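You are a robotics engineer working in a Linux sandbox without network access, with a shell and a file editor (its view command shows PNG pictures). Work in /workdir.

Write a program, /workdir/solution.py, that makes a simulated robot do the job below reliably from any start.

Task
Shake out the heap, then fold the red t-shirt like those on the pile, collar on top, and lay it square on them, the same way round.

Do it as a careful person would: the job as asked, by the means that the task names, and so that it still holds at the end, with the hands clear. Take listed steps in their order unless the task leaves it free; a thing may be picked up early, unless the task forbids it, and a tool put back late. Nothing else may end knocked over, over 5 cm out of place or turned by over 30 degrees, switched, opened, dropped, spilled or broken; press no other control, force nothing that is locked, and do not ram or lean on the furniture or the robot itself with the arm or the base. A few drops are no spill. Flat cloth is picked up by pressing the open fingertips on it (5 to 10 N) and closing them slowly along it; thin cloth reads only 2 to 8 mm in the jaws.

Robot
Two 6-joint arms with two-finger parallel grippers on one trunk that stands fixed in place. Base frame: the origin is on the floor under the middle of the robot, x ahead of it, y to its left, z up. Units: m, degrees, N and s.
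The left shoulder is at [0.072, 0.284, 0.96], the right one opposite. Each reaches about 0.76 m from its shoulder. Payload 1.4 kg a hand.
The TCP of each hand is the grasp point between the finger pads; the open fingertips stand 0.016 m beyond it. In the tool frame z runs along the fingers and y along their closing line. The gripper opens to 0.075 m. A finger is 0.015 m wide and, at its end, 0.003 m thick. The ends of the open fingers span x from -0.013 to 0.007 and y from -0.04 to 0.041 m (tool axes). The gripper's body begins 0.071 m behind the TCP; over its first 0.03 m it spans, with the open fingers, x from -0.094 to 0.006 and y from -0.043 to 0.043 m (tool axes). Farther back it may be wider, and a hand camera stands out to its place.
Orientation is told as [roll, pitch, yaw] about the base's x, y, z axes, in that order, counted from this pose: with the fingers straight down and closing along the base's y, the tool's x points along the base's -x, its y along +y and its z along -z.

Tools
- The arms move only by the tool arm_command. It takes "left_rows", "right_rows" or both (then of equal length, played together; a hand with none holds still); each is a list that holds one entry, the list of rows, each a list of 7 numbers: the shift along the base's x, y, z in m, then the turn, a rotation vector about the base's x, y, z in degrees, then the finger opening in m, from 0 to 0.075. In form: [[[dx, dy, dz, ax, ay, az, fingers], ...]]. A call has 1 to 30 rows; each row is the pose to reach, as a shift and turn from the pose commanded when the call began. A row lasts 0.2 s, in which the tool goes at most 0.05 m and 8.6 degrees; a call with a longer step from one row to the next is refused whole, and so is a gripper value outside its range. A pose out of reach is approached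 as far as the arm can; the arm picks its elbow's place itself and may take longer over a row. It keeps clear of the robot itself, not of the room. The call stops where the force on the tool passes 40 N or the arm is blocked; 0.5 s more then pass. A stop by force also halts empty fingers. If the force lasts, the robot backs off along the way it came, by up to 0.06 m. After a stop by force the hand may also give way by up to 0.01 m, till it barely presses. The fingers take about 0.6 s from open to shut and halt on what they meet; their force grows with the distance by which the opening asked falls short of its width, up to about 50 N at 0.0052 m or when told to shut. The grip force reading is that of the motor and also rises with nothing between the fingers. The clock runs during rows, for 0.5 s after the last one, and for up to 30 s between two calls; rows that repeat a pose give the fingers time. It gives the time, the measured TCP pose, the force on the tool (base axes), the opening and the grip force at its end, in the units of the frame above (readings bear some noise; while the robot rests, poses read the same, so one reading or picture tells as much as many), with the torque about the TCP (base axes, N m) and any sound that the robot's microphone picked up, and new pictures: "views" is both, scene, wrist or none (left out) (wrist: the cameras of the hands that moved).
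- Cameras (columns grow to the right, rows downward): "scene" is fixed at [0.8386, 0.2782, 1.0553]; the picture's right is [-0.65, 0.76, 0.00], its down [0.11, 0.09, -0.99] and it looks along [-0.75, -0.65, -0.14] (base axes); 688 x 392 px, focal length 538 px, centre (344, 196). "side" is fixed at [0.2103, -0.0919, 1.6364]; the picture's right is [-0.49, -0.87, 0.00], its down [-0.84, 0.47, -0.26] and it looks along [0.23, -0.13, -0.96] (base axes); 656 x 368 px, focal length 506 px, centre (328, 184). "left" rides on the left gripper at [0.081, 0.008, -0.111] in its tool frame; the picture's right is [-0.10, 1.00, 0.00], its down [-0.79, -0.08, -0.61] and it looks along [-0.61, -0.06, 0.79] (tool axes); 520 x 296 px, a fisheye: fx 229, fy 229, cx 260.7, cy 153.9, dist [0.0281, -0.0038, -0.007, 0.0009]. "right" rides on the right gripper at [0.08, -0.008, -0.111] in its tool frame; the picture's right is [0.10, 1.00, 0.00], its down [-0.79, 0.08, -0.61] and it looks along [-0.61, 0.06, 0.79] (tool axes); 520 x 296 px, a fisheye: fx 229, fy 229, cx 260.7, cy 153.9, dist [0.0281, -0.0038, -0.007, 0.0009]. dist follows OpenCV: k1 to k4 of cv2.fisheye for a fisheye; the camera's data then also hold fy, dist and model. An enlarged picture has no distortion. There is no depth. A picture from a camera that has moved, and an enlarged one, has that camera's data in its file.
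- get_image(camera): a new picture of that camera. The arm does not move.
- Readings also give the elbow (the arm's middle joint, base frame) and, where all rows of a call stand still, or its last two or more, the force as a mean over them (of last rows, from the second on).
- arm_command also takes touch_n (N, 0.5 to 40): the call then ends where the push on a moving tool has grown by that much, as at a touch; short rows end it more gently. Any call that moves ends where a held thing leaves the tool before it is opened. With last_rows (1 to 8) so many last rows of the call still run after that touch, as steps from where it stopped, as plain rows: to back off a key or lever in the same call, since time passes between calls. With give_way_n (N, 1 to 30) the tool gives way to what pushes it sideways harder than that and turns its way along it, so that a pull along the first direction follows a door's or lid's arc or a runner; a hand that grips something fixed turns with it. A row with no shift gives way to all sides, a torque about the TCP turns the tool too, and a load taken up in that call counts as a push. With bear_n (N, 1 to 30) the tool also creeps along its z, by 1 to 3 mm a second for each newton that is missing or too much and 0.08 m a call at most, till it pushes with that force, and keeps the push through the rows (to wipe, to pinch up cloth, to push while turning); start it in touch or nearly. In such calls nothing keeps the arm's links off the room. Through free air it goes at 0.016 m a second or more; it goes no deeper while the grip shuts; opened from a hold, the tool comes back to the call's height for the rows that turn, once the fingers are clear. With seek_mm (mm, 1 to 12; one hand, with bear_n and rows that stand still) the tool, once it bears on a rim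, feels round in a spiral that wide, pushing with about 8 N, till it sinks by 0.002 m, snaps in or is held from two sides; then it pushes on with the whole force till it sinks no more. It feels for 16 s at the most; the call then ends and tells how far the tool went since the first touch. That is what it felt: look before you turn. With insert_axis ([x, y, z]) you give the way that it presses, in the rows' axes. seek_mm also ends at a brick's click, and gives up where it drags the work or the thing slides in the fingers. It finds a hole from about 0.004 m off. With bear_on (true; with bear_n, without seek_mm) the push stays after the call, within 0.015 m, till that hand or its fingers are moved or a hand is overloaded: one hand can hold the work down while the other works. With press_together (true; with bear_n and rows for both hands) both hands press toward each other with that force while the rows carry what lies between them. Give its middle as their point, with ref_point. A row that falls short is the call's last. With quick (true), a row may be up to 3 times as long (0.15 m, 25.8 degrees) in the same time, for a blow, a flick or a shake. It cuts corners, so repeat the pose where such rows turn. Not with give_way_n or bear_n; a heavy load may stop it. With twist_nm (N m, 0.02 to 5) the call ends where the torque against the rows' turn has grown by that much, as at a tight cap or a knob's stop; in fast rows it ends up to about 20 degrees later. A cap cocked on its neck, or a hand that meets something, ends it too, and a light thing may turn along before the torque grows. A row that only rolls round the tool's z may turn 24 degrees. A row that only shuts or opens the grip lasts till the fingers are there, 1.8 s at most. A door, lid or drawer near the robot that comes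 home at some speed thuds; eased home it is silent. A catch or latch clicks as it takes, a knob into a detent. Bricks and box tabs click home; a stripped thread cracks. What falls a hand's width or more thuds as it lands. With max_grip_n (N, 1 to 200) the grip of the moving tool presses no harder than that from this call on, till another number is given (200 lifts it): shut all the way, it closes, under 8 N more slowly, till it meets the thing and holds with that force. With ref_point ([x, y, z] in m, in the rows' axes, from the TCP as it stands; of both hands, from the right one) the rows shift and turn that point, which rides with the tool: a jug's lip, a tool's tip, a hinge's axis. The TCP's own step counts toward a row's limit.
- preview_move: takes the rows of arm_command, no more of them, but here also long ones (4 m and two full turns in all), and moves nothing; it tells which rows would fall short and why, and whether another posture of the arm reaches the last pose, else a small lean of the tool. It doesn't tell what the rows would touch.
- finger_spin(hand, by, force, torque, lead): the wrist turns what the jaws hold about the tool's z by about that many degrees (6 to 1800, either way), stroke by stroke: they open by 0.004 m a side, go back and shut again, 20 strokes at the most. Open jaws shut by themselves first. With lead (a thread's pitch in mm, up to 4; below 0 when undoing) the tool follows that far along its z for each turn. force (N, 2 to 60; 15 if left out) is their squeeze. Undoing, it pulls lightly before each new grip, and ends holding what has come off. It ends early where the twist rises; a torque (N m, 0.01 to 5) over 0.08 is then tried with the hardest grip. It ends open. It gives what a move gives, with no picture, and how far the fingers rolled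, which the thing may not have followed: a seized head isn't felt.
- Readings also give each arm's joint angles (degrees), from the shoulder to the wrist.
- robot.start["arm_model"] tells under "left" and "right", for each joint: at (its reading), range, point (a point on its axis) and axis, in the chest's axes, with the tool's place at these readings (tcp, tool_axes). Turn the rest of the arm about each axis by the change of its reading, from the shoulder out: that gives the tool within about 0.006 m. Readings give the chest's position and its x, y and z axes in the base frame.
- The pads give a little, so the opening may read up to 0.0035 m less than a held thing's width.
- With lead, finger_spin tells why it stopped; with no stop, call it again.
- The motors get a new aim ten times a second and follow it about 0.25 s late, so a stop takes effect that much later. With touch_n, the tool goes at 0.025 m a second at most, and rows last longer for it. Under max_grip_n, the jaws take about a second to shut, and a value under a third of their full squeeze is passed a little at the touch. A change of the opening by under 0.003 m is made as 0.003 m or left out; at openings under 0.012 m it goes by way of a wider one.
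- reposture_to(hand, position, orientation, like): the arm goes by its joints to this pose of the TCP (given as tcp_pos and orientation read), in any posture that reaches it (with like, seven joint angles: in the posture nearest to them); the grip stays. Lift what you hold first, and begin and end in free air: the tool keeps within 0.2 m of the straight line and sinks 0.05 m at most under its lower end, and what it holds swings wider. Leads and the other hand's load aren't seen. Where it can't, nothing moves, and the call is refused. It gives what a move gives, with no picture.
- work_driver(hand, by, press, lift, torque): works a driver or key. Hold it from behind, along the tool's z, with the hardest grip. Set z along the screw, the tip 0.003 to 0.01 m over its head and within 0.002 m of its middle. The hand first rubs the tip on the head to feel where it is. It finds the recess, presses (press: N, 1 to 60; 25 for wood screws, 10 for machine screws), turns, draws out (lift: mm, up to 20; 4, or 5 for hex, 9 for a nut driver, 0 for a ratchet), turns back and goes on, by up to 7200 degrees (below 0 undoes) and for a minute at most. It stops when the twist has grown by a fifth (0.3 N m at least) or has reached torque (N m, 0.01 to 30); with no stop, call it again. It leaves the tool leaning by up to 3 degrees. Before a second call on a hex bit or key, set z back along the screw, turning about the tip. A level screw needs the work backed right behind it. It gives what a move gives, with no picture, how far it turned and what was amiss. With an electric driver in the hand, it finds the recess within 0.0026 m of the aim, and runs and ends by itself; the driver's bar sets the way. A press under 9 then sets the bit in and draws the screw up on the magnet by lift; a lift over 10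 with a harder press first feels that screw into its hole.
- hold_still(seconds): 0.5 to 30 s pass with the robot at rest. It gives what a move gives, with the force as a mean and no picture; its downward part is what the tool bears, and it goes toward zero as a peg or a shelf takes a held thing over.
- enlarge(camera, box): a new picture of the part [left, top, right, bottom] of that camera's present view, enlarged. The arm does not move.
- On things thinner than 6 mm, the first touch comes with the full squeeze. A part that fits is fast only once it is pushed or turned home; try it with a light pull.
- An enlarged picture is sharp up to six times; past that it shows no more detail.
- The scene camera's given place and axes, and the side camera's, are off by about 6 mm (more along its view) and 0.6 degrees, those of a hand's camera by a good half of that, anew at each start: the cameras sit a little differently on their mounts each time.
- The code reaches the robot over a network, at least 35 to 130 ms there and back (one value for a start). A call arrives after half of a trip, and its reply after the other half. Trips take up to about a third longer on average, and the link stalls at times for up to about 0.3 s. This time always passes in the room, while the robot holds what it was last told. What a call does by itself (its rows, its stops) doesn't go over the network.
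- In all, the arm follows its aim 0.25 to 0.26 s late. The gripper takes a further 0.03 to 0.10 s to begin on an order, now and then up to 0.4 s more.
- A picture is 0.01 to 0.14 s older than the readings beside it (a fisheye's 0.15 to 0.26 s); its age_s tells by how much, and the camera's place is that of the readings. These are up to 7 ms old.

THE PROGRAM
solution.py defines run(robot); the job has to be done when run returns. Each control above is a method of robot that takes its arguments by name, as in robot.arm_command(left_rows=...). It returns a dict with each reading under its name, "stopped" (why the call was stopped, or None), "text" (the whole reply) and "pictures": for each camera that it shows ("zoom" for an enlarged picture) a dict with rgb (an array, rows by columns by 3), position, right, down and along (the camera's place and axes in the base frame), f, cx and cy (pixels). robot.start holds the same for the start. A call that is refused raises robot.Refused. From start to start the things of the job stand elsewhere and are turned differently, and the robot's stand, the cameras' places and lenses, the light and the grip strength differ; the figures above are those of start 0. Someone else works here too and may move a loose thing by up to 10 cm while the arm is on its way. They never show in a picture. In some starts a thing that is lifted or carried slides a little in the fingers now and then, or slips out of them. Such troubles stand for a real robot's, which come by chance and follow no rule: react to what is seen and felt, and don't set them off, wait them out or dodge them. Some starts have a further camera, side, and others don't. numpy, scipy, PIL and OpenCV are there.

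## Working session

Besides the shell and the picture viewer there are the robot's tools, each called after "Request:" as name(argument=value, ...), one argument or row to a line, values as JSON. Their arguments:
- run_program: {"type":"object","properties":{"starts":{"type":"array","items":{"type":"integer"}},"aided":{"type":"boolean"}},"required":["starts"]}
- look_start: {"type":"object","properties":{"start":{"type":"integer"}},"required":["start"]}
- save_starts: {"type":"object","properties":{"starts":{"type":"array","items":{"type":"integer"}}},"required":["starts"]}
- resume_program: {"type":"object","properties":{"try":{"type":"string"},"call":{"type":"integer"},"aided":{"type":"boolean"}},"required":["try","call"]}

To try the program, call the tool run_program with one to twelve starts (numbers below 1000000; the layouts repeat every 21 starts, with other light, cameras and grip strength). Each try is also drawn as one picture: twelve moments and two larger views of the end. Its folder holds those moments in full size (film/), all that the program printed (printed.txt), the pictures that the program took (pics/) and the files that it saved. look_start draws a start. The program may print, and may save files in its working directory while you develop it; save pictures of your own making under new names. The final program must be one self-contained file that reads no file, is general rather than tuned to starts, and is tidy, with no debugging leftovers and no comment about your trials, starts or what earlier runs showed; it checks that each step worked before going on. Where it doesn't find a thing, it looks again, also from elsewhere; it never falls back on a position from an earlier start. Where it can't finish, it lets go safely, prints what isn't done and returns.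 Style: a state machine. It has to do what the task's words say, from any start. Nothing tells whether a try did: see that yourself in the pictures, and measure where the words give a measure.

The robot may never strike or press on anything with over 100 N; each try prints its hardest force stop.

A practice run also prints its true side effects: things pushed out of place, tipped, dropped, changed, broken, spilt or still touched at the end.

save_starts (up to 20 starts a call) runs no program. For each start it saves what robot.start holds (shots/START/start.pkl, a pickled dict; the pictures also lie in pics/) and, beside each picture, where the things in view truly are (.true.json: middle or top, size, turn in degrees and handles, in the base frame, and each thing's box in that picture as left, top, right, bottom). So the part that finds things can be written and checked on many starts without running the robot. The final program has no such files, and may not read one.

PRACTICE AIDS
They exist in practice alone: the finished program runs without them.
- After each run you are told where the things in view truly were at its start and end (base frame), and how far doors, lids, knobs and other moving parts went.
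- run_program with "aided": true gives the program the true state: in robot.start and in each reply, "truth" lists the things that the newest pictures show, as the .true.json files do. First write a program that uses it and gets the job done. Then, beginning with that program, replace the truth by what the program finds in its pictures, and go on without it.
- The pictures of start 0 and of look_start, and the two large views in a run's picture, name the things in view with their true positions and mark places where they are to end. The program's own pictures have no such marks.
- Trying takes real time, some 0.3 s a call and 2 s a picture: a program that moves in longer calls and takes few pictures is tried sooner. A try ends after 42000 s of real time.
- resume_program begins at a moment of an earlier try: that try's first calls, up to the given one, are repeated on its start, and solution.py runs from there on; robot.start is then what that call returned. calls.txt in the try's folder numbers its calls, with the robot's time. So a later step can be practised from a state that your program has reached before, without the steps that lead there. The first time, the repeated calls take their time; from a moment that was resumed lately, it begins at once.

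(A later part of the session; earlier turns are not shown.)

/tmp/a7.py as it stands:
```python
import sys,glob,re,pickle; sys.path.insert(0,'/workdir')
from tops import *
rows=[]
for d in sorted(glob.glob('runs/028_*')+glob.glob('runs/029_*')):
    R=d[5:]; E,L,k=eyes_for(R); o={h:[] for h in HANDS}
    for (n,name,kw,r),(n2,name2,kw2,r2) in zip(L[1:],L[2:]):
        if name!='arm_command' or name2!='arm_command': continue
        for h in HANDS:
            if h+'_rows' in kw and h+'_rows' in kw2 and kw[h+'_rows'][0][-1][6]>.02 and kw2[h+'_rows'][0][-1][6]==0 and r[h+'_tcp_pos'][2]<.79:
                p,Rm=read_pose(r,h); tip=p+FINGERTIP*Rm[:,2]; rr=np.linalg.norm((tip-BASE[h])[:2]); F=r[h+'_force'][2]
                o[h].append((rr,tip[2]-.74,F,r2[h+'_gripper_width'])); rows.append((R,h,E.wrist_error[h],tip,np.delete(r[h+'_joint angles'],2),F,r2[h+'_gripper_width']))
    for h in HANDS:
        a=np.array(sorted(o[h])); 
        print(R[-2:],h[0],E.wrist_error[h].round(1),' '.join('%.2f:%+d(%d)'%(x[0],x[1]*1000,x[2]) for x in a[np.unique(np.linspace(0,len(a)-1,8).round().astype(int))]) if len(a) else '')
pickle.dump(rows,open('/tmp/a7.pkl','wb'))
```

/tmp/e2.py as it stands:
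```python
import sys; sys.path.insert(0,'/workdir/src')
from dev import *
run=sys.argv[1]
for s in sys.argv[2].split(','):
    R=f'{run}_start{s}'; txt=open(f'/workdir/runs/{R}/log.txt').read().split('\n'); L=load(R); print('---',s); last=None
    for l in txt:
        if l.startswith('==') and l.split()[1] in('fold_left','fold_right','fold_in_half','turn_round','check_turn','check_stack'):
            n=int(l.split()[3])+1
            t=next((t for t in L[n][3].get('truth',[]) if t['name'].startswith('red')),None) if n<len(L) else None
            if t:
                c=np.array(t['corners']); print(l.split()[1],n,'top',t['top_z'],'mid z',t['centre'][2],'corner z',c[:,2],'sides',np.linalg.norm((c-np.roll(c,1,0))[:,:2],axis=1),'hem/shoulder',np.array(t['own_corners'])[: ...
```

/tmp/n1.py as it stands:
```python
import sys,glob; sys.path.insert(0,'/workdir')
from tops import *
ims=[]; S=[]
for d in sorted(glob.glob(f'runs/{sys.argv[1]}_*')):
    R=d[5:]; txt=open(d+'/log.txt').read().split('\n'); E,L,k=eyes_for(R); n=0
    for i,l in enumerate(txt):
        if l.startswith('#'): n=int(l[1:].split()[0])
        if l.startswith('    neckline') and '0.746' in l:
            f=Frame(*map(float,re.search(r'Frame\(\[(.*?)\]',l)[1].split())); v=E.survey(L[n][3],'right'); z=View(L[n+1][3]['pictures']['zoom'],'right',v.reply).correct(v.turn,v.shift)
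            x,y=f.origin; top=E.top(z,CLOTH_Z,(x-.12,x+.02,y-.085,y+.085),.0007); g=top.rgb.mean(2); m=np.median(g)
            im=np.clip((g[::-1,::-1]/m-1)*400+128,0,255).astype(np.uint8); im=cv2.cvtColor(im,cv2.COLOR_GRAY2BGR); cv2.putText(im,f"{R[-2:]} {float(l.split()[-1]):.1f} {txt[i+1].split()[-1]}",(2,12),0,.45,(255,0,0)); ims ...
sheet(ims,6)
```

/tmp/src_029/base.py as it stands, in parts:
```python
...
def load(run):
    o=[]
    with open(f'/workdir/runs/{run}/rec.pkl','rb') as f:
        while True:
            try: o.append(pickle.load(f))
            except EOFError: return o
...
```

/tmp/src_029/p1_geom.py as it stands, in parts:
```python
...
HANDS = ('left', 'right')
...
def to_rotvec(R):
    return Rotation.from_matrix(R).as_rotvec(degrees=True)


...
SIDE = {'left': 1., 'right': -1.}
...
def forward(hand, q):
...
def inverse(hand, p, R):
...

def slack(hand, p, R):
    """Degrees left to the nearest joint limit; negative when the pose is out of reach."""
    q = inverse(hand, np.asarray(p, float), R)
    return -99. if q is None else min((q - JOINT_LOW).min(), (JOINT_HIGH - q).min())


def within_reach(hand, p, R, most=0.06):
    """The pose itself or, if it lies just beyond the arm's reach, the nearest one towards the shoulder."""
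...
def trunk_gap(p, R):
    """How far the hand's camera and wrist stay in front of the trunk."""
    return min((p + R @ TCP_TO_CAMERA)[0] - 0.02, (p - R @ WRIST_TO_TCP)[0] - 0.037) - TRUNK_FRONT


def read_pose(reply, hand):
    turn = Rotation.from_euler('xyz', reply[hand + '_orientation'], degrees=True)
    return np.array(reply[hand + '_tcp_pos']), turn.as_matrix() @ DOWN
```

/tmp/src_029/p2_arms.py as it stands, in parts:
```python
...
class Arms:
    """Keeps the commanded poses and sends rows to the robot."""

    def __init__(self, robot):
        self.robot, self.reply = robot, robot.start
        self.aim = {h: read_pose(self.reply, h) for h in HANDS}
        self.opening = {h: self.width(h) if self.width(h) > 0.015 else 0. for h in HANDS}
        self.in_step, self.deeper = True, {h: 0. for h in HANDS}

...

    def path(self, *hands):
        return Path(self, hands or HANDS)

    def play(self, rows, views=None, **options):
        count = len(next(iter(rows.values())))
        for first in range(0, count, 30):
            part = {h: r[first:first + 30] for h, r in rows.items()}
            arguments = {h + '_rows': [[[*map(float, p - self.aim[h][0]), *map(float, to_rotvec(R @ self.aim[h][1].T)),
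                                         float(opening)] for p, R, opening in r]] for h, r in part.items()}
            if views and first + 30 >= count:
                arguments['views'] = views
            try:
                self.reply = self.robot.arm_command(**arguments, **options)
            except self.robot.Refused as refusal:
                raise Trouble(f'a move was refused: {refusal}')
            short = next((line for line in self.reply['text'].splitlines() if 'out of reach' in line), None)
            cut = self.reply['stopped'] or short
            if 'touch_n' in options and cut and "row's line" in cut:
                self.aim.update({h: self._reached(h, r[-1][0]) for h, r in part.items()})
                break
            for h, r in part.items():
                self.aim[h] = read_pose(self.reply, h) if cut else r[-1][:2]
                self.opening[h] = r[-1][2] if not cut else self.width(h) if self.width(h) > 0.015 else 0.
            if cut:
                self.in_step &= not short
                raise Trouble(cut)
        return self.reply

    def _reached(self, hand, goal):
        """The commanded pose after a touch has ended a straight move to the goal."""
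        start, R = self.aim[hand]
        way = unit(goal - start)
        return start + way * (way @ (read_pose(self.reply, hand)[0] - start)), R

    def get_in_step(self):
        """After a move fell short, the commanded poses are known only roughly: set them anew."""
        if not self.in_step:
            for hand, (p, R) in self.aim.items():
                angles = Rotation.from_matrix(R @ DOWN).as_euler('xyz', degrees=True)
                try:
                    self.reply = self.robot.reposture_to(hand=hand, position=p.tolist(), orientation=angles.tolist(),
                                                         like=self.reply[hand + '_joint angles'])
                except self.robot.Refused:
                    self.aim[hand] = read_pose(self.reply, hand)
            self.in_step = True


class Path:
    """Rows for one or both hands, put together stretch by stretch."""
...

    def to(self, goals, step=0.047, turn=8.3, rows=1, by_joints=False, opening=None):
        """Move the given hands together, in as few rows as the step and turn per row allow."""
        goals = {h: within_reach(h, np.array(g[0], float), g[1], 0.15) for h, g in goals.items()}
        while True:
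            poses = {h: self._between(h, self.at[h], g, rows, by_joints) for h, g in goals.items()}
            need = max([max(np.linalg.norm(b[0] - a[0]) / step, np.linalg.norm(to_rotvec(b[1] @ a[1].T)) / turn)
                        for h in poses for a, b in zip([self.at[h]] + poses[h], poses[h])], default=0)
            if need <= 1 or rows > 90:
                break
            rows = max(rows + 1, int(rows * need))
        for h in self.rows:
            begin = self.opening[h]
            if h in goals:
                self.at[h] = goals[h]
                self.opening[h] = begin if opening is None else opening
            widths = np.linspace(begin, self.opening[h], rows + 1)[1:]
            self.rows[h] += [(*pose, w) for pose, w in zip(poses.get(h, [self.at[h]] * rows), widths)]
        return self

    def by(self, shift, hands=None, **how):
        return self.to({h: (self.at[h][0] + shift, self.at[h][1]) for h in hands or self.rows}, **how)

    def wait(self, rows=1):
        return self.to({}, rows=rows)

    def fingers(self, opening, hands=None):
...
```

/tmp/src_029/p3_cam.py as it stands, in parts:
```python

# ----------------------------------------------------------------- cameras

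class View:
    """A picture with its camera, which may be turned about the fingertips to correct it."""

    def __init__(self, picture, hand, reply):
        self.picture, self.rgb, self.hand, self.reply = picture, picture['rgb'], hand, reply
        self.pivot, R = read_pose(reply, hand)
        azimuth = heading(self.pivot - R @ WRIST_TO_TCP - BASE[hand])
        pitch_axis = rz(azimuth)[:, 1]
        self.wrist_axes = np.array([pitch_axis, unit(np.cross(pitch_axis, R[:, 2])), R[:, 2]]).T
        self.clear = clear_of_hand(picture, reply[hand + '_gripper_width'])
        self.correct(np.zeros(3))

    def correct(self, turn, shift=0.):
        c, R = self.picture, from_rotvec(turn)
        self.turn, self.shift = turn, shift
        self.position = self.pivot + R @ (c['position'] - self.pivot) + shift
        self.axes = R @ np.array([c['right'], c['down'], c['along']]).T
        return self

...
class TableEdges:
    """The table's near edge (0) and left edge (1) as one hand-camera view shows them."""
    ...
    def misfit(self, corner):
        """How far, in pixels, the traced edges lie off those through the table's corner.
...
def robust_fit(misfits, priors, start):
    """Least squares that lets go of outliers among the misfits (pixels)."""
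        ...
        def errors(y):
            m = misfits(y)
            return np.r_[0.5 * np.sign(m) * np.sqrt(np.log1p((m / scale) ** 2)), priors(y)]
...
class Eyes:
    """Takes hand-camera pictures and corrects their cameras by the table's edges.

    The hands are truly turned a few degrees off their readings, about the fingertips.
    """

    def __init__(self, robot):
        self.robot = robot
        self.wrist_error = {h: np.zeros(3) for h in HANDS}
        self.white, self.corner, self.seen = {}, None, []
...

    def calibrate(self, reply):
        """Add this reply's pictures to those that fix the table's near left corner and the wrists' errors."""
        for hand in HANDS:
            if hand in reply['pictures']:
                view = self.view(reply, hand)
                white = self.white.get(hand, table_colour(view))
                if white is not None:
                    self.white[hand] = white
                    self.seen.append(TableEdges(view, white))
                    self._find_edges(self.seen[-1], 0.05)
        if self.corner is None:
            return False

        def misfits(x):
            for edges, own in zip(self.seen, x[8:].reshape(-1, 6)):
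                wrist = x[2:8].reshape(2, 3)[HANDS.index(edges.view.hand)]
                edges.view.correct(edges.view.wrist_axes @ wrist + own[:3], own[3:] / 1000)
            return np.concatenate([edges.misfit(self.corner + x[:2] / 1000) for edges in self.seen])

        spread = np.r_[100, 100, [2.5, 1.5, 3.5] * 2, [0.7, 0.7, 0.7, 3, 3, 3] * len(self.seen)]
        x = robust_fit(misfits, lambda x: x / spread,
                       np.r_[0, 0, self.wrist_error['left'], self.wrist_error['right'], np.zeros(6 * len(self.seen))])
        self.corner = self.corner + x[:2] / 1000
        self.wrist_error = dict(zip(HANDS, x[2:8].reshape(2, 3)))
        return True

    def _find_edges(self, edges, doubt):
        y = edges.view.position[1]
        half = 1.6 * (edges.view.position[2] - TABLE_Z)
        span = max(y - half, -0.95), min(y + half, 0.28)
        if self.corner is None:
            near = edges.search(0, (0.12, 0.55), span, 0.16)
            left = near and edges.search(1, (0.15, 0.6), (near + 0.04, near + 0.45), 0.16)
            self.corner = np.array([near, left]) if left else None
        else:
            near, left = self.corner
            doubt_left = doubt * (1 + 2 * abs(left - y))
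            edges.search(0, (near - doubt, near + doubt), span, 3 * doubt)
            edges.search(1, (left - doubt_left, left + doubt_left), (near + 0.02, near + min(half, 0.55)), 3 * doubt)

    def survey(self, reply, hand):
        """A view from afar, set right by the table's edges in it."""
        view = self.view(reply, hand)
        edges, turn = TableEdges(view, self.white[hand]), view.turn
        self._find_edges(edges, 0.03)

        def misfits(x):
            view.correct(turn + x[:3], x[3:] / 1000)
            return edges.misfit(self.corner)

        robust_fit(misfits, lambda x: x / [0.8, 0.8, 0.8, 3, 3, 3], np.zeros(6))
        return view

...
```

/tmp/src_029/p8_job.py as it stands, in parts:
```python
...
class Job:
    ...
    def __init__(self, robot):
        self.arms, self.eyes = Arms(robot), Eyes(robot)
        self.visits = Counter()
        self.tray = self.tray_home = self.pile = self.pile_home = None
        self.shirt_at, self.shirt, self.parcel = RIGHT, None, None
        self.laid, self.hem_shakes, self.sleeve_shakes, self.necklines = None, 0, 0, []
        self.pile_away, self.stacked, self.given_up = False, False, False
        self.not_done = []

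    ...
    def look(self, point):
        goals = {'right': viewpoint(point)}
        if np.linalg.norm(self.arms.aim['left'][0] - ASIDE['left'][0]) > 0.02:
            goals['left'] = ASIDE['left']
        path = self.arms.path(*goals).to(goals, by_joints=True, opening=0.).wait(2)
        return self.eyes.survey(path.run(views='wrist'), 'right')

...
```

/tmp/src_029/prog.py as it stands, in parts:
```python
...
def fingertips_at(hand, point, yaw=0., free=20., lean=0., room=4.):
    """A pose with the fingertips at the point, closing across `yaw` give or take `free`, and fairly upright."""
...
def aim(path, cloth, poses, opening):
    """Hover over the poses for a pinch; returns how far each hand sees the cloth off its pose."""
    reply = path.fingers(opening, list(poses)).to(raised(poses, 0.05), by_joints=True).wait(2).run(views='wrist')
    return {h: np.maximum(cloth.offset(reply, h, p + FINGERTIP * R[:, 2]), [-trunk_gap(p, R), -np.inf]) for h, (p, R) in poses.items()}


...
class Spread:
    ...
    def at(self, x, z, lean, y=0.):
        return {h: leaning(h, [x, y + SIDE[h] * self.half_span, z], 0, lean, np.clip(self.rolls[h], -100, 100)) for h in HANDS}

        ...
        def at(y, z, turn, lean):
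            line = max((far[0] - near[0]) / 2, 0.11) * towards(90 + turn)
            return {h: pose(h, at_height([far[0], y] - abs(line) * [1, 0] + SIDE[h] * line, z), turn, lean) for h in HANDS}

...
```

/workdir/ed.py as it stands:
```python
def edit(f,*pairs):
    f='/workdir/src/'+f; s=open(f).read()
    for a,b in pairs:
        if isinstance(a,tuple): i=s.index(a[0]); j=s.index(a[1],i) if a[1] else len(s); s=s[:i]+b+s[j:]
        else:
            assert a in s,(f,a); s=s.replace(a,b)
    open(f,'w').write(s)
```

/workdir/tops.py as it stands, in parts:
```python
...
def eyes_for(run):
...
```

```bash
cd /workdir; cat /tmp/j2.py; cat /tmp/j1.py | head -40; cat coll.py; mkdir -p /workdir/tools_tmp; cp /tmp/k1.py /tmp/k2.py /tmp/k4.py /tmp/e1.py /tmp/e2.py /tmp/n1.py /tmp/j2.py /tmp/j6.py /tmp/a7.py tools_tmp/; cp -r /tmp/src_029 exp/ ; sed -n 1,200p runs/029_start67/log.txt | cut -c1-190 | head -150
```

```text
import sys,pickle; sys.path.insert(0,'/workdir/src')
from dev import *
from prog import *
D=pickle.load(open('/tmp/j1.pkl','rb'))
def cam(o,dq,mount):
    h=o['h']; p0,R0=forward(h,o['q']); p1,R1=forward(h,o['q']+dq); W=R1@R0.T; p,R=o['pose']; c=o['cam']
    pos=p+(p1-p0)+W@(c['position']-p)+W@R@mount[3:]/1000
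    axes=W@R@from_rotvec(mount[:3])@R.T@np.array([c['right'],c['down'],c['along']]).T
    return pos,axes
def mis(o,corner,dq,mount):
    pos,axes=cam(o,dq,mount)
    def off(edge,z):
        normal=unit(np.cross(at_height(corner,z)-pos,np.cross(TableEdges.INWARD[edge],UP))); return o['rays'][edge][::3]@axes.T@normal*229
    u,l=off(0,TABLE_Z),off(0,TABLE_Z-TABLE_THICKNESS*(pos[0]<corner[0]))
    return np.r_[np.where(abs(u)<abs(l),u,l),off(1,TABLE_Z)]
if __name__=='__main__':
  out={}
  for R,d in D.items():
    for h in HANDS:
        obs=[o for o in d['obs'] if o['h']==h]
        x=np.zeros(12)
        for scale in(10,3,1):
            def err(x):
                m=np.concatenate([mis(o,d['corner'],x[:6],x[6:]) for o in obs])
                return np.r_[.5*np.sign(m)*np.sqrt(np.log1p((m/scale)**2)),x/([3]*6+[.4]*3+[3]*3)]
            x=least_squares(err,x,max_nfev=25).x
        out[R,h]=x
        e=[(forward(h,inverse(h,*ps)+x[:6])[0]-ps[0])*1000 for ps in (fingertips_at(h,[.3,SIDE[h]*.3,.742]),fingertips_at(h,[.3,SIDE[h]*.15,.742]),fingertips_at(h,[.65,SIDE[h]*.2,.742]))]
        print(R[-2:],h[0],x[:6].round(1),'tcp',*[v.round().astype(int) for v in e],' '.join('%.1f'%np.median(abs(m)) for m in(mis(o,d['corner'],x[:6],x[6:]) for o in obs) if len(m)>3)[:52],flush=True)
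  pickle.dump(out,open('/tmp/j2.pkl','wb'))
"""collect observations: per start, per hand: views with traced table edges and red edges"""
import sys,glob,re,pickle; sys.path.insert(0,'/workdir'); sys.path.insert(0,'/tmp')
from tops import *
def red_edges(v,white):
    rgb=(v.rgb+3.)/(white+3); r,g,b=np.moveaxis(np.log(cv2.GaussianBlur(rgb,(0,0),1.)),-1,0)
    hue,ch=np.degrees(np.arctan2(g-b,r-g)),np.hypot(g-b,r-g)
    m=((hue>-15)&(hue<30)&(ch>.33)&(rgb.max(2)>.15)&(v.clear>0)).astype(np.uint8); m=cv2.morphologyEx(m,cv2.MORPH_OPEN,np.ones((3,3)))
    cs=cv2.findContours(m,cv2.RETR_EXTERNAL,cv2.CHAIN_APPROX_NONE)[0]
    if not cs: return np.zeros((0,2))
    c=np.vstack([c[:,0] for c in cs if len(c)>60] or [cs[0][:,0]]); ok=cv2.erode(np.pad(v.clear,4),np.ones((9,9)))[4:-4,4:-4]
    return c[ok[c[:,1],c[:,0]]>0].astype(float)
D={}
for d in sorted(glob.glob('runs/028_*')+glob.glob('runs/029_*')):
    R=d[5:]; E,L,k=eyes_for(R); est=E.corner.copy(); E.corner=np.round(E.corner*20)/20; obs=[]; last={h:None for h in HANDS}
    for n,name,kw,r in L:
        if name not in('start','arm_command'): continue
        for h in HANDS:
            if h not in r.get('pictures',{}): continue
            q=np.delete(r[h+'_joint angles'],2)
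            if any(o['h']==h and abs(o['q']-q).max()<6 for o in obs): continue
            v=E.view(r,h); e=TableEdges(v,E.white[h]); near,left=E.corner; x,y,z=v.position; half=max(1.6*(z-TABLE_Z),.3)
            e.search(0,(near-.06,near+.06),(max(y-half,-.95),min(y+half,.28)),.15); e.search(1,(left-.07,left+.07),(max(near+.02,x-.15),min(near+.66,x+.5)),.15)
            obs.append(dict(n=n,h=h,q=q,rays=e.rays,pose=read_pose(r,h),cam={k:c for k,c in r['pictures'][h].items() if k!='rgb'}))
    D[R]=dict(corner=E.corner,est=est,we=E.wrist_error,obs=obs); print(R,est,len(obs),[sum(len(o['rays'][0])>10 or len(o['rays'][1])>10 for o in obs if o['h']==h) for h in HANDS],flush=True)
pickle.dump(D,open('/tmp/j1.pkl','wb'))
import sys,re; sys.path.insert(0,'/workdir/src')
from dev import *
from prog import *
def skeleton(h,p,R):
    q=inverse(h,p,R); s=-SIDE[h]; M=rz(s*q[0]); a=BASE[h]+M@[.02,0,0]; M=M@ry(q[1]); b=a+M@[0,0,UPPER_ARM]; M=M@ry(q[2]-90); b2=b+M@[.05,0,FOREARM_RISE]; c=b+M@[FOREARM,0,FOREARM_RISE]
    d=p-R@WRIST_TO_TCP; T=lambda *v:p+R@np.array(v,float)
    return [(a,b),(b2,c),(c,d),(d,T(-.044,0,-.08)),(T(-.044,-.02,-.07),T(-.044,.02,-.07)),(T(0,0,-.11),T(.081,0,-.111)),(T(-.03,0,-.06),T(0,0,.01))]
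def dist(A,B):
    t=np.linspace(0,1,9)[:,None]; a=np.array([p+t*(q-p) for p,q in A]); b=np.array([p+t*(q-p) for p,q in B])
    return np.linalg.norm(a[:,None,:,None]-b[None,:,None,:],axis=-1).min((2,3))
if 0:
    S=pickle.load(open('runs/014_start13/samples.pkl','rb')); X=[];Y=[]
    for G,t in S:
        if 'body' in t:
            for h in HANDS:
                for l in t.split('\n'):
                    if l.startswith(h) and 'body' in l and len(sys.argv)>1: print(h,G[h][0],inverse(h,*G[h][:2]).round(),l[22:34])
            continue
        if 'row 1' in t: continue
        X.append(dist(*[skeleton(h,*G[h][:2]) for h in HANDS])); Y.append('other arm' in t)
    X=np.array(X);Y=np.array(Y); print(len(Y),Y.sum())
    gap=lambda r:(X-r[:,None]-r[None,:]).min((1,2))
    f=lambda r:np.logaddexp(0,np.where(Y,1,-1)*gap(r)/.004).sum()+(((r-.055)/.02)**2).sum()
    r=minimize(f,np.full(7,.055),method='Powell').x; g=gap(r); print(r,((g<0)!=Y).sum(),'max gap of hits',np.sort(g[Y])[-6:],'min gap of free',np.sort(g[~Y])[:6])
RAD=np.array([0.06,0.047,0.061,0.025,0.008,0.012,0.014])
def arm_gap(G): return (dist(*[skeleton(h,*G[h][:2]) for h in HANDS])-RAD[:,None]-RAD[None,:]).min()
def body_gap(h,p,R):
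    B=np.array([[a+s*(b-a) for s in np.linspace(0,1,7)] for a,b in skeleton(h,p,R)[1:]])
    d=np.stack([np.maximum(B[...,0]-.165,0),np.maximum(np.maximum(B[...,2]-.851,.826-B[...,2]),0)],-1); return (np.linalg.norm(d,axis=-1)-np.array([.047,.038,.025,.007,.018,.014])[:,None]).min()
== find_table call 0 t 0 min 0
#1 t6.0 16s | l [0.416 0.258 0.836] F[0 0 0] w0.0 g44 | r [ 0.349 -0.029  1.342] F[2 2 5] w0.0 g44 
     truth red [0.456, -0.313, 0.774] [[0.39, -0.314, 0.742], [0.437, -0.317, 0.742], [0.485, -0.407, 0.741], [0.407, -0.241, 0.741]] [0.529, -0.313, 0.747] 0.19 0.857
     truth cardboard fla [0.662, 0.085, 0.767] -67.0 0
== park_tray call 1 t 6 min 0
#2 t9.5 10s | l [0.373 0.353 1.208] F[-3  0 -5] w0.0 g44 | r [ 0.348 -0.029  1.342] F[2 2 4] w0.0 g44 
     truth red [0.456, -0.313, 0.774] [[0.39, -0.314, 0.742], [0.437, -0.317, 0.742], [0.485, -0.407, 0.741], [0.407, -0.241, 0.741]] [0.529, -0.313, 0.747] 0.19 0.857
    find_tray . . -> Box([ 0.66   0.087 22.952] [0.195 0.26 ])
  > slide_tray . Box([  0.66    0.087 112.952] [0.26  0.195]) Frame([ 0.79 -0.39  0.  ])
#3 t18.5 21s | r [ 0.664 -0.051  0.789] F[0 0 2] w3.8 g20 
#4 t20.6 9s | r [ 0.494 -0.046  0.784] F[3 2 1] w3.8 g20 
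#5 t22.4 5s | r [ 0.484 -0.049  0.852] F[ 0  0 -2] w39.8 g0 
== park_tray call 5 t 22 min 1
#6 t27.3 12s | r [ 0.343 -0.026  1.344] F[ 0 -1 -3] w0.0 g44 
     truth red [0.456, -0.313, 0.774] [[0.39, -0.314, 0.742], [0.437, -0.317, 0.742], [0.485, -0.407, 0.741], [0.407, -0.241, 0.741]] [0.529, -0.313, 0.747] 0.19 0.857
    find_tray . . -> Box([ 0.574  0.062 77.658] [0.257 0.197])
  > slide_tray . Box([ 0.574  0.062 77.658] [0.257 0.197]) Frame([ 0.79 -0.39  0.  ])
#7 t36.6 23s | r [0.465 0.005 0.789] F[ 1 -1  0] w3.8 g18 
#8 t40.4 15s | r [ 0.709 -0.284  0.791] F[-6  1  0] w4.1 g11 
#9 t42.3 5s | r [ 0.706 -0.291  0.851] F[ 4  1 -2] w40.1 g0 
== park_tray call 9 t 42 min 2
#10 t46.4 12s | r [ 0.456 -0.297  1.345] F[2 0 2] w0.0 g44 
     truth red [0.456, -0.313, 0.774] [[0.39, -0.314, 0.742], [0.437, -0.317, 0.742], [0.485, -0.407, 0.741], [0.407, -0.241, 0.741]] [0.529, -0.313, 0.747] 0.19 0.857
    find_tray . . -> Box([ 0.796 -0.375  1.178] [0.255 0.198])
== inspect_shirt call 10 t 46 min 2
#11 t47.8 5s | r [ 0.454 -0.275  1.344] F[2 0 3] w0.0 g43 
     truth red [0.456, -0.313, 0.774] [[0.39, -0.314, 0.742], [0.437, -0.317, 0.742], [0.485, -0.407, 0.741], [0.407, -0.241, 0.741]] [0.529, -0.313, 0.747] 0.19 0.857
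    find_cloth . . -> area 0.026 len 0.186 hem 0.00
  >> shake_by_ends . (([ 0.357 -0.238], [ 0.541 -0.376]), ([ 0.359 -0.236], [ 0.541 -0.376]), ([ 0.357 -0.238], [ 0.527 -0.39 ]), ([ 0.359 -0.236], [ 0.527 -0.39 ]), ([ 0.359 -0.236], [ 0.51
#12 t53.0 15s | l [ 0.36  -0.233  0.808] F[-1  5 -1] w30.0 g0 | r [ 0.533 -0.375  0.814] F[-4  0  1] w30.0 g0 
     truth red [0.456, -0.313, 0.774] [[0.39, -0.314, 0.742], [0.437, -0.317, 0.742], [0.485, -0.407, 0.741], [0.407, -0.241, 0.741]] [0.529, -0.313, 0.747] 0.19 0.857
     truth cardboard fla [0.798, -0.375, 0.767] -179.0 0
     truth folded yellow [0.556, -0.779, 0.771] -70.0 0
     truth folded blue t [0.558, -0.785, 0.75] -73.0 0
    offset left [ 0.364 -0.242  0.742] [0. 0.]
    offset right [ 0.534 -0.373  0.742] [0.014 0.002]
#13 t55.2 66s | l [ 0.362 -0.237  0.764] F[0 4 7] w30.0 g0 | r [ 0.544 -0.372  0.759] F[-6  1  3] w30.0 g0 
#14 t59.4 194s | l [ 0.357 -0.231  0.772] F[-4  7  0] w2.2 g57 | r [ 0.535 -0.37   0.781] F[ 9 -1  0] w3.1 g12 
#15 t63.0 124s | l [0.452 0.125 1.262] F[-1  0 -2] w1.9 g57 | r [ 0.45  -0.126  1.267] F[-4 -2 -7] w2.9 g12 
#16 t63.9 27s | l [0.452 0.144 1.265] F[ 2 -2  3] w1.9 g57 | r [ 0.452 -0.142  1.266] F[2 2 3] w2.9 g11 
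#17 t64.8 32s | l [0.453 0.164 1.264] F[ 1 -2  3] w1.9 g57 | r [ 0.451 -0.163  1.266] F[1 2 4] w2.9 g12 
#18 t65.6 28s | l [0.452 0.185 1.264] F[ 1 -2  2] w1.9 g57 | r [ 0.45  -0.183  1.267] F[2 2 3] w2.9 g11 
#19 t66.5 21s | l [0.452 0.204 1.264] F[ 2 -1  0] w1.9 g57 | r [ 0.451 -0.203  1.266] F[3 3 3] w2.9 g11 
#20 t67.3 26s | l [0.451 0.219 1.264] F[ 2 -3  3] w1.9 g57 | r [ 0.45  -0.218  1.265] F[2 3 3] w2.9 g12 
#21 t68.1 24s | l [0.453 0.228 1.262] F[ 2 -6  4] w1.9 g57 | r [ 0.449 -0.229  1.265] F[3 5 4] w2.9 g12 
    held stretch 0.280 half_span 0.228 [-114, -62]
#22 t71.4 114s | l [0.45  0.219 1.26 ] F[ 1 -4  2] w1.9 g57 | r [ 0.448 -0.223  1.261] F[ 0  2 -1] w2.9 g12 
    held shake half_span 0.228 [-114, -62]
#23 t72.2 24s | l [0.453 0.229 1.263] F[ 1 -6  2] w1.9 g57 | r [ 0.447 -0.233  1.263] F[3 5 4] w2.9 g12 
    held stretch 0.280 half_span 0.231 [-114, -62]
#24 t78.3 187s | l [0.64  0.232 0.836] F[ 3 -1 -3] w30.0 g0 | r [ 0.639 -0.229  0.838] F[ 5  0 -1] w30.0 g0 
    held lay_away 0.368 half_span 0.231 [-114, -62]
== inspect_shirt call 24 t 78 min 17
#25 t84.7 17s | l [0.377 0.356 1.204] F[ 1 -1 -3] w0.0 g44 | r [ 0.347 -0.03   1.343] F[2 2 2] w0.0 g44 
     truth red [0.597, 0.02, 0.746] [[0.419, 0.163, 0.742], [0.447, -0.155, 0.742], [0.654, -0.211, 0.741], [0.617, 0.252, 0.742]] [0.56, 0.014, 0.742] 0.68 0.766
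    find_cloth . . -> area 0.100 len 0.302 hem 0.89
    flaw Frame([0.424 0.007 5.202]) half 0.160 neck [0.259 0.   ] sleeves [np.float64(0.233), np.float64(0.233)] it lies in creases
  >> shake_by_hem . ([0.417 0.164], [ 0.443 -0.148])
#26 t90.7 15s | l [0.432 0.155 0.812] F[0 0 1] w40.1 g0 | r [ 0.455 -0.137  0.814] F[0 0 1] w40.1 g0 
     truth red [0.597, 0.02, 0.746] [[0.419, 0.163, 0.742], [0.447, -0.155, 0.742], [0.654, -0.211, 0.741], [0.617, 0.252, 0.742]] [0.56, 0.014, 0.742] 0.68 0.766
     truth cardboard fla [0.798, -0.375, 0.767] -179.0 0
    offset left [0.428 0.155 0.742] [0.004 0.   ]
    offset right [ 0.453 -0.138  0.742] [0.004 0.008]
#27 t93.0 39s | l [0.436 0.153 0.758] F[-1  1  6] w39.8 g0 | r [ 0.46  -0.13   0.759] F[-1 -2  4] w39.8 g0 
#28 t96.0 105s | l [0.43  0.151 0.78 ] F[-1  0 -3] w4.1 g8 | r [ 0.454 -0.126  0.78 ] F[ 1  1 -2] w2.9 g57 
#29 t99.1 99s | l [0.448 0.142 1.27 ] F[ 3 -3  5] w4.1 g7 | r [ 0.448 -0.14   1.264] F[-2 -2 -7] w2.9 g58 
#30 t99.9 26s | l [0.45  0.143 1.264] F[ 2 -3  3] w4.1 g7 | r [ 0.45  -0.143  1.264] F[0 3 0] w2.9 g57 
    held stretch 0.150 half_span 0.150 [-5, -5]
#31 t101.2 35s | l [0.334 0.141 1.221] F[ 2 -1  0] w4.1 g7 | r [ 0.333 -0.144  1.218] F[1 1 2] w2.9 g57 
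#32 t103.2 63s | l [0.573 0.141 0.836] F[ 0 -1  1] w4.1 g7 | r [ 0.571 -0.143  0.84 ] F[1 1 0] w2.9 g57 
#33 t106.5 84s | l [0.375 0.151 0.835] F[-1  0 -1] w30.0 g0 | r [ 0.376 -0.151  0.836] F[ 1  0 -3] w30.0 g0 
    held draw_to 0.368 half_span 0.150 [-5, -5]
    held fling 0.368 half_span 0.150 [-5, -5]
== inspect_shirt call 33 t 106 min 25
#34 t112.1 16s | l [0.376 0.355 1.203] F[ 0 -1 -3] w0.0 g42 | r [ 0.346 -0.031  1.344] F[2 2 6] w0.0 g44 
     truth red [0.604, -0.004, 0.744] [[0.378, 0.153, 0.742], [0.379, -0.158, 0.742], [0.715, -0.232, 0.745], [0.695, 0.203, 0.741]] [0.802, -0.005, 0.742] 0.97 0.767
    find_cloth . . -> area 0.143 len 0.434 hem 0.91
    flaw Frame([ 0.373 -0.002  0.205]) half 0.158 neck [ 0.419 -0.003] sleeves [np.float64(0.212), np.float64(0.236)] None
    neckline . . Frame([ 0.792 -0.003  0.205]) 0.746 -> 12.124103
    face_up True true True
  >> cross_sleeves .
#36 t117.7 11s | l [0.665 0.196 0.813] F[-2  2  1] w35.0 g0 | r [ 0.675 -0.22   0.809] F[-4  0  0] w35.0 g0 
     truth red [0.604, -0.004, 0.744] [[0.378, 0.153, 0.742], [0.379, -0.158, 0.742], [0.715, -0.232, 0.745], [0.695, 0.203, 0.741]] [0.802, -0.005, 0.742] 0.97 0.767
     truth cardboard fla [0.798, -0.375, 0.767] -179.0 0
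    offset left [0.677 0.194 0.742] [0. 0.]
    offset right [ 0.69  -0.219  0.742] [0. 0.]
#37 t119.8 39s | l [0.678 0.193 0.76 ] F[-1  1  3] w35.0 g0 | r [ 0.692 -0.217  0.763] F[-4 -1  3] w35.0 g0 
#38 t123.5 137s | l [0.668 0.193 0.781] F[-1  0  0] w3.1 g57 | r [ 0.677 -0.218  0.774] F[-6 -1 -1] w3.1 g11 
#39 t130.2 256s | l [ 0.618 -0.023  0.779] F[-5  4  1] w30.0 g0 | r [ 0.411 -0.099  0.773] F[-2 -1  2] w2.9 g10 
#40 t136.8 209s | l [0.375 0.356 1.206] F[-1  0 -2] w30.0 g0 | r [0.415 0.115 0.783] F[ 4  4 -2] w30.0 g0 
#41 t137.9 25s | l [0.375 0.356 1.206] F[-1  0 -2] w30.0 g0 | r [0.408 0.109 0.831] F[5 5 0] w30.0 g0 
    held lay_crossed [0.418 0.12 ] [ 0.618 -0.02 ] half_span 0.207 [-1, -1]
== inspect_shirt call 41 t 138 min 37
#42 t144.5 15s | r [ 0.347 -0.03   1.347] F[ 0 -1 -2] w0.0 g44 
     truth red [0.515, -0.034, 0.756] [[0.623, -0.151, 0.75], [0.387, -0.073, 0.742], [0.428, 0.082, 0.766], [0.702, -0.098, 0.745]] [0.459, -0.105, 0.752] 0.33 0.794
    find_cloth . . -> area 0.046 len 0.328 hem 0.41
  >> shake_by_ends . (([0.391 0.122], [ 0.651 -0.028]))
#43 t149.5 12s | l [0.399 0.107 0.814] F[0 0 1] w34.8 g0 | r [ 0.642 -0.046  0.815] F[-2 -1  1] w35.0 g0 
     truth red [0.515, -0.034, 0.756] [[0.623, -0.151, 0.75], [0.387, -0.073, 0.742], [0.428, 0.082, 0.766], [0.702, -0.098, 0.745]] [0.459, -0.105, 0.752] 0.33 0.794
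     truth cardboard fla [0.798, -0.375, 0.767] -179.0 0
    offset left [0.397 0.109 0.742] [ 0.002 -0.004]
    offset right [ 0.65  -0.042  0.742] [0. 0.]
#44 t151.7 35s | l [0.403 0.103 0.759] F[ 0 -1  5] w34.8 g0 | r [ 0.655 -0.041  0.765] F[4 2 4] w35.0 g0 
#45 t155.0 128s | l [0.397 0.107 0.78 ] F[-1  0 -2] w3.6 g56 | r [ 0.64  -0.047  0.774] F[ 6  3 -3] w3.6 g57 
#46 t158.5 150s | l [0.45  0.143 1.265] F[-3  3 -5] w3.4 g57 | r [ 0.45  -0.143  1.265] F[-3 -3 -6] w3.4 g57 
#47 t159.3 33s | l [0.451 0.16  1.264] F[ 2 -3  4] w3.4 g58 | r [ 0.452 -0.16   1.266] F[1 3 4] w3.4 g57 
#48 t160.2 27s | l [0.45  0.18  1.266] F[ 2 -2  3] w3.4 g57 | r [ 0.45  -0.181  1.264] F[3 1 3] w3.4 g56 
#49 t161.1 26s | l [0.451 0.194 1.264] F[ 2 -4  4] w3.4 g57 | r [ 0.45  -0.197  1.264] F[2 3 4] w3.4 g57 
#50 t161.9 27s | l [0.452 0.205 1.262] F[ 2 -6  3] w3.4 g57 | r [ 0.45  -0.207  1.265] F[0 4 0] w3.4 g57 
    held stretch 0.280 half_span 0.206 [-86, -33]
#51 t165.2 101s | l [0.45  0.2   1.261] F[ 2 -4  3] w3.4 g57 | r [ 0.448 -0.196  1.26 ] F[0 2 1] w3.4 g57 
    held shake half_span 0.206 [-86, -33]
#52 t166.0 23s | l [0.452 0.208 1.261] F[ 1 -4  2] w3.4 g57 | r [ 0.448 -0.206  1.264] F[2 5 3] w3.4 g57 
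    held stretch 0.280 half_span 0.207 [-86, -33]
#53 t172.1 208s | l [0.637 0.207 0.837] F[ 5  0 -1] w30.2 g0 | r [ 0.638 -0.208  0.839] F[ 6  0 -1] w30.2 g0 
    held lay_away 0.368 half_span 0.207 [-86, -33]
== inspect_shirt call 53 t 172 min 50
#54 t177.7 20s | l [0.376 0.356 1.206] F[2 1 2] w0.0 g44 | r [ 0.347 -0.03   1.345] F[2 2 3] w0.0 g43 
     truth red [0.593, -0.01, 0.747] [[0.414, -0.175, 0.742], [0.411, 0.15, 0.743], [0.651, 0.174, 0.763], [0.661, -0.227, 0.741]] [0.543, -0.002, 0.755] 0.67 0.788
    find_cloth . . -> area 0.098 len 0.298 hem 0.91
    flaw Frame([ 0.404 -0.01   0.268]) half 0.160 neck [0.275 0.004] sleeves [np.float64(0.218), np.float64(0.224)] it lies in creases
  >> shake_by_hem . ([0.407 0.146], [ 0.411 -0.17 ])
#55 t183.7 17s | l [0.42  0.138 0.81 ] F[-2  1  1] w40.1 g0 | r [ 0.425 -0.16   0.816] F[1 0 2] w40.1 g0 
     truth red [0.593, -0.01, 0.747] [[0.414, -0.175, 0.742], [0.411, 0.15, 0.743], [0.651, 0.174, 0.763], [0.661, -0.227, 0.741]] [0.543, -0.002, 0.755] 0.67 0.788
     truth cardboard fla [0.798, -0.375, 0.767] -179.0 0
    offset left [0.418 0.137 0.742] [0. 0.]
    offset right [ 0.42  -0.16   0.742] [0.004 0.008]
#56 t186.0 26s | l [0.421 0.136 0.758] F[-1  2  6] w39.8 g0 | r [ 0.428 -0.152  0.759] F[-1  2  4] w39.8 g0 
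#57 t189.4 84s | l [0.417 0.133 0.781] F[ 0 -1 -2] w3.8 g8 | r [ 0.423 -0.149  0.782] F[ 0  1 -2] w3.6 g8 
#58 t192.3 60s | l [0.45  0.142 1.268] F[-3  2 -6] w3.8 g8 | r [ 0.449 -0.141  1.266] F[-1 -2 -4] w3.6 g8 
#59 t193.2 16s | l [0.452 0.144 1.267] F[ 1 -3  2] w3.8 g8 | r [ 0.45  -0.143  1.266] F[-1  1 -1] w3.6 g9 
    held stretch 0.150 half_span 0.150 [-1, -1]
#60 t194.6 28s | l [0.33  0.143 1.217] F[ 1  0 -2] w3.8 g8 | r [ 0.33  -0.143  1.22 ] F[1 2 3] w3.6 g8 
#61 t196.6 48s | l [0.574 0.146 0.834] F[-6  0  0] w3.8 g8 | r [ 0.566 -0.142  0.836] F[-4  0  1] w3.6 g8 
#62 t199.9 55s | l [0.378 0.151 0.833] F[-1  0 -2] w29.8 g0 | r [ 0.376 -0.151  0.834] F[ 0  0 -2] w29.8 g0 
    held draw_to 0.368 half_span 0.150 [-1, -1]
    held fling 0.368 half_span 0.150 [-1, -1]
== inspect_shirt call 62 t 200 min 56
#63 t205.1 12s | l [0.376 0.354 1.205] F[ 0 -1 -2] w0.0 g41 | r [ 0.347 -0.029  1.341] F[ 1  0 -1] w0.0 g44 
     truth red [0.608, -0.007, 0.746] [[0.379, -0.149, 0.742], [0.392, 0.159, 0.742], [0.749, 0.159, 0.761], [0.692, -0.17, 0.741]] [0.791, -0.01, 0.748] 0.89 0.773
    find_cloth . . -> area 0.132 len 0.420 hem 0.90
    flaw Frame([ 0.38   0.004 -2.694]) half 0.158 neck [0.399 0.007] sleeves [np.float64(0.205), np.float64(0.187)] None
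    neckline . . Frame([ 0.778 -0.008 -2.694]) 0.746 -> 3.2379324
    face_up False true False
== fold_left call 64 t 205 min 56
#65 t206.7 4s | r [ 0.373 -0.06   1.341] F[ 0  0 -2] w0.0 g44 
     truth red [0.608, -0.007, 0.746] [[0.379, -0.149, 0.742], [0.392, 0.159, 0.742], [0.749, 0.159, 0.761], [0.692, -0.17, 0.741]] [0.791, -0.01, 0.748] 0.89 0.773
    find_cloth . . -> area 0.132 len 0.420 hem 0.88
  > fold_side . . Frame([ 0.379 -0.002 -0.77 ]) left
#66 t211.9 12s | l [0.502 0.362 0.925] F[0 0 2] w35.0 g0 | r [0.401 0.149 0.813] F[-2 -4  1] w35.0 g0 
```

```bash
cd /workdir; cat > /tmp/ed30a.py <<'EOF'
import sys; sys.path.insert(0,'/workdir')
from ed import edit
edit('p1_geom.py',
('''def slack(hand, p, R):''','''def misplacement(hand, joints, errors):
    """How the hand is truly turned (a rotation vector) and shifted if its joints are off their readings by these errors."""
    (p, R), (true_p, true_R) = forward(hand, joints), forward(hand, joints + errors)
    return to_rotvec(true_R @ R.T), true_p - p


def slack(hand, p, R):'''))
edit('p2_arms.py',
('''    def __init__(self, robot):
        self.robot, self.reply = robot, robot.start
''','''    def __init__(self, robot, joint_errors):
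        self.robot, self.reply, self.joint_errors = robot, robot.start, joint_errors
'''),
('''    def path(self, *hands):
        return Path(self, hands or HANDS)
''','''    def lag(self, hand):
        """How far the hand has stayed off its commanded place."""
        return read_pose(self.reply, hand)[0] - self.aim[hand][0]

    def command_for(self, hand, p, R):
        """The pose to command for the hand to come to this one in spite of its joints' errors."""
        p, R = within_reach(hand, np.array(p, float), R, 0.15)
        joints = inverse(hand, p, R)
        if joints is not None:
            error = misplacement(hand, joints, self.joint_errors[hand])[1] * [1, 1, 0.5]
            p = p - np.minimum(error, [max(trunk_gap(p, R), 0), np.inf, np.inf])
        return p, R

    def path(self, *hands):
        return Path(self, hands or HANDS)
'''),
(("            if 'touch_n' in options and cut","            for h, r in part.items():\n                self.aim[h] = read_pose"),''),
(("    def _reached(","    def get_in_step"),''),
('''    def to(self, goals, step=0.047, turn=8.3, rows=1, by_joints=False, opening=None):
        """Move the given hands together, in as few rows as the step and turn per row allow."""
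        goals = {h: within_reach(h, np.array(g[0], float), g[1], 0.15) for h, g in goals.items()}
''','''    def _move(self, goals, step=0.047, turn=8.3, rows=1, by_joints=False, opening=None):
        """Move the given hands together, in as few rows as the step and turn per row allow."""
        goals = {h: within_reach(h, *goal, 0.15) for h, goal in goals.items()}
'''),
('''    def by(self, shift, hands=None, **how):
        return self.to({h: (self.at[h][0] + shift, self.at[h][1]) for h in hands or self.rows}, **how)

    def wait(self, rows=1):
        return self.to({}, rows=rows)
''','''    def to(self, goals, **how):
        return self._move({h: self.arms.command_for(h, *goal) for h, goal in goals.items()}, **how)

    def each_by(self, shifts, **how):
        return self._move({h: (self.at[h][0] + shift, self.at[h][1]) for h, shift in shifts.items()}, **how)

    def by(self, shift, hands=None, **how):
        return self.each_by({h: shift for h in hands or self.rows}, **how)

    def wait(self, rows=1):
        return self._move({}, rows=rows)
'''))
edit('p3_cam.py',
('''# ----------------------------------------------------------------- cameras
''','''# ----------------------------------------------------------------- cameras

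# Typical patterns of the joints' errors (degrees): they turn a hand much and shift it little.
ERROR_PATTERNS = np.vstack([[[-0.46, 1.43, -1.5, 2.4, 0.1, 0], [0.4, 0.1, 0, 0, 1.2, 0], [0, 0, 0, 0, 0, 2.3]], 0.4 * np.eye(6)])

'''),
(('''        self.pivot, R = read_pose(reply, hand)''','''        self.clear = clear_of_hand'''),'''        self.pivot, self.joints = read_pose(reply, hand)[0], np.delete(reply[hand + '_joint angles'], 2)
'''),
('''which may be turned about the fingertips to correct it''','''which may be turned about the fingertips and shifted to correct it'''),
(('''    """Takes hand-camera pictures and corrects''','''    def calibrate'''),'''    """Takes hand-camera pictures and corrects their cameras by the table's edges."""

    def __init__(self, robot):
        self.robot = robot
        self.joint_errors = {h: np.zeros(6) for h in HANDS}
        self.weights = np.zeros(2 * len(ERROR_PATTERNS))
        self.white, self.corner, self.seen = {}, None, []

    def view(self, reply, hand):
        view = View(reply['pictures'][hand], hand, reply)
        return view.correct(*misplacement(hand, view.joints, self.joint_errors[hand]))

'''),
("and the wrists' errors","and the joints' errors"),
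(('''        def misfits(x):
            for edges, own in zip''','''    def _find_edges'''),'''        first_own = 2 + len(self.weights)

        def misfits(x):
            self.weights = x[2:first_own]
            self.joint_errors.update(zip(HANDS, self.weights.reshape(2, -1) @ ERROR_PATTERNS))
            for edges, own in zip(self.seen, x[first_own:].reshape(-1, 6)):
                view = edges.view
                turn, shift = misplacement(view.hand, view.joints, self.joint_errors[view.hand])
                view.correct(turn + 0.5 * own[:3], shift + 0.0025 * own[3:])
            return 1.6 * np.concatenate([edges.misfit(self.corner + x[:2] / 1000) for edges in self.seen])

        x = robust_fit(misfits, lambda x: x[2:], np.r_[0, 0, self.weights, np.zeros(6 * len(self.seen))])
        self.corner = self.corner + x[:2] / 1000
        return True

'''.replace('1.6 * np.conc','np.conc')),
('''        edges, turn = TableEdges(view, self.white[hand]), view.turn
''','''        edges, turn, shift = TableEdges(view, self.white[hand]), view.turn, view.shift
'''),
('view.correct(turn + x[:3], x[3:] / 1000)','view.correct(turn + x[:3], shift + x[3:] / 1000)'))
edit('p8_job.py',
('''        self.arms, self.eyes = Arms(robot), Eyes(robot)
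''','''        self.eyes = Eyes(robot)
        self.arms = Arms(robot, self.eyes.joint_errors)
'''),
("ASIDE['left'][0]) > 0.02","ASIDE['left'][0]) > 0.05"))
EOF
python3 /tmp/ed30a.py && python3 build.py && cat > /tmp/c30.py <<'EOF'
import sys,glob,pickle; sys.path.insert(0,'/workdir')
from tops import *
X=pickle.load(open('/tmp/j2.pkl','rb')); o=[]; o2=[]
for d in sorted(glob.glob('runs/028_*')+glob.glob('runs/029_*')):
    R=d[5:]; t=time.process_time(); E,L,k=eyes_for(R); t=time.process_time()-t
    c=(E.corner-np.round(E.corner*20)/20)*1000; o.append(c); s=''
    for h in HANDS:
        ps=fingertips_at(h,[.65,SIDE[h]*.2,.742]); q=inverse(h,*ps)
        e=[misplacement(h,q,v)[1]*1000 for v in(E.joint_errors[h],X[R,h][:6])]; s+=f' | {h[0]} {e[0].round().astype(int)} {e[1].round().astype(int)}'; o2.append(np.r_[e[0],e[1]]*([1,SIDE[h],1]*2))
    print(R[-2:],'%.1fs'%t,c.round().astype(int),s,flush=True)
o=np.array(o); o2=np.array(o2); print(o.mean(0),o.std(0),o2[:,3:].std(0),(o2[:,3:]-o2[:,:3]).std(0),(o2[:,3:]-o2[:,:3]).mean(0))
EOF
python3 /tmp/c30.py
```

```text
42 4.6s [-1 -1]  | l [ -8  10 -10] [-12  20  -8] | r [-3 -4 -3] [ -4  -7 -12]
43 3.3s [0 1]  | l [-2  2 -2] [-2  1 -6] | r [-5 -3 -6] [ -6  -4 -12]
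44 3.1s [-2 -2]  | l [-5  1 -5] [-5  2 -6] | r [ -9 -13 -12] [ -8 -16 -11]
45 5.9s [2 5]  | l [10 -7 13] [10 -7 13] | r [4 0 7] [4 5 4]
46 3.3s [-10   9]  | l [-1  4 -1] [ 0 -4 -6] | r [-5 -2 -7] [-5 -6 -7]
47 3.2s [-2 -2]  | l [ 6 -6  8] [ 6 -9  7] | r [-2 -2 -2] [-1  1 -2]
49 3.3s [-1 -4]  | l [-8  6 -8] [-10   1  -9] | r [-4 -5 -4] [-5 -5 -9]
50 3.0s [0 1]  | l [-5  4 -6] [-7 -3 -1] | r [ 9  7 12] [ 7 11 -1]
52 3.0s [3 1]  | l [4 3 5] [  1 -10   9] | r [4 2 5] [2 3 1]
54 3.9s [-3 -4]  | l [ 3 -9  5] [ 6 -7  8] | r [-12 -14 -17] [-11 -22 -18]
55 4.7s [-3  0]  | l [ 4 -2  5] [ 4 -6  5] | r [-1  3  1] [-1  4 -6]
60 5.4s [-8  6]  | l [4 0 6] [ 3 -6  5] | r [ 8  6 11] [8 4 4]
63 6.1s [-8  8]  | l [-16  15 -18] [-17  12 -26] | r [-4 -1 -3] [ -3  -3 -10]
64 5.1s [-2 -1]  | l [-2  3 -2] [-2 -2  5] | r [-4  0 -5] [ -5   0 -10]
66 4.0s [1 0]  | l [ 8 -7 10] [  9 -13  23] | r [5 1 7] [ 4  2 -2]
67 4.0s [-5 10]  | l [2 3 2] [-1 -8 -3] | r [-5 -4 -7] [ -7  -6 -13]
70 2.3s [-5 -3]  | l [-2  4 -3] [ -1 -11  10] | r [-6 -5 -5] [-4 -7 -7]
71 3.5s [2 0]  | l [-5  4 -5] [-6 -1 -9] | r [ 9  5 12] [7 1 6]
73 3.6s [-4  4]  | l [3 2 4] [  3 -10   3] | r [4 5 5] [2 3 1]
75 3.9s [ 1 -2]  | l [ 5 -8  7] [  5 -10  11] | r [-14 -18 -17] [-12 -20 -15]
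76 3.8s [ 4 -2]  | l [ 4 -6  6] [ 4 -8  4] | r [-1 -1  0] [-2  3 -7]
77 3.1s [-4 -4]  | l [-13  16 -15] [-14   8  -7] | r [-1 -1  1] [-2 -4 -9]
79 4.1s [-2 -3]  | l [ 7 -9  9] [  6 -12   8] | r [-2 -3 -3] [ -3  -4 -12]
81 4.8s [-1  0]  | l [3 2 5] [ 3 -7 11] | r [ 9  4 11] [ 5 10  3]
[-1.908  0.742] [3.492 4.051] [6.428 8.546 9.22 ] [1.433 5.181 5.581] [-0.538 -2.091 -1.952]
```

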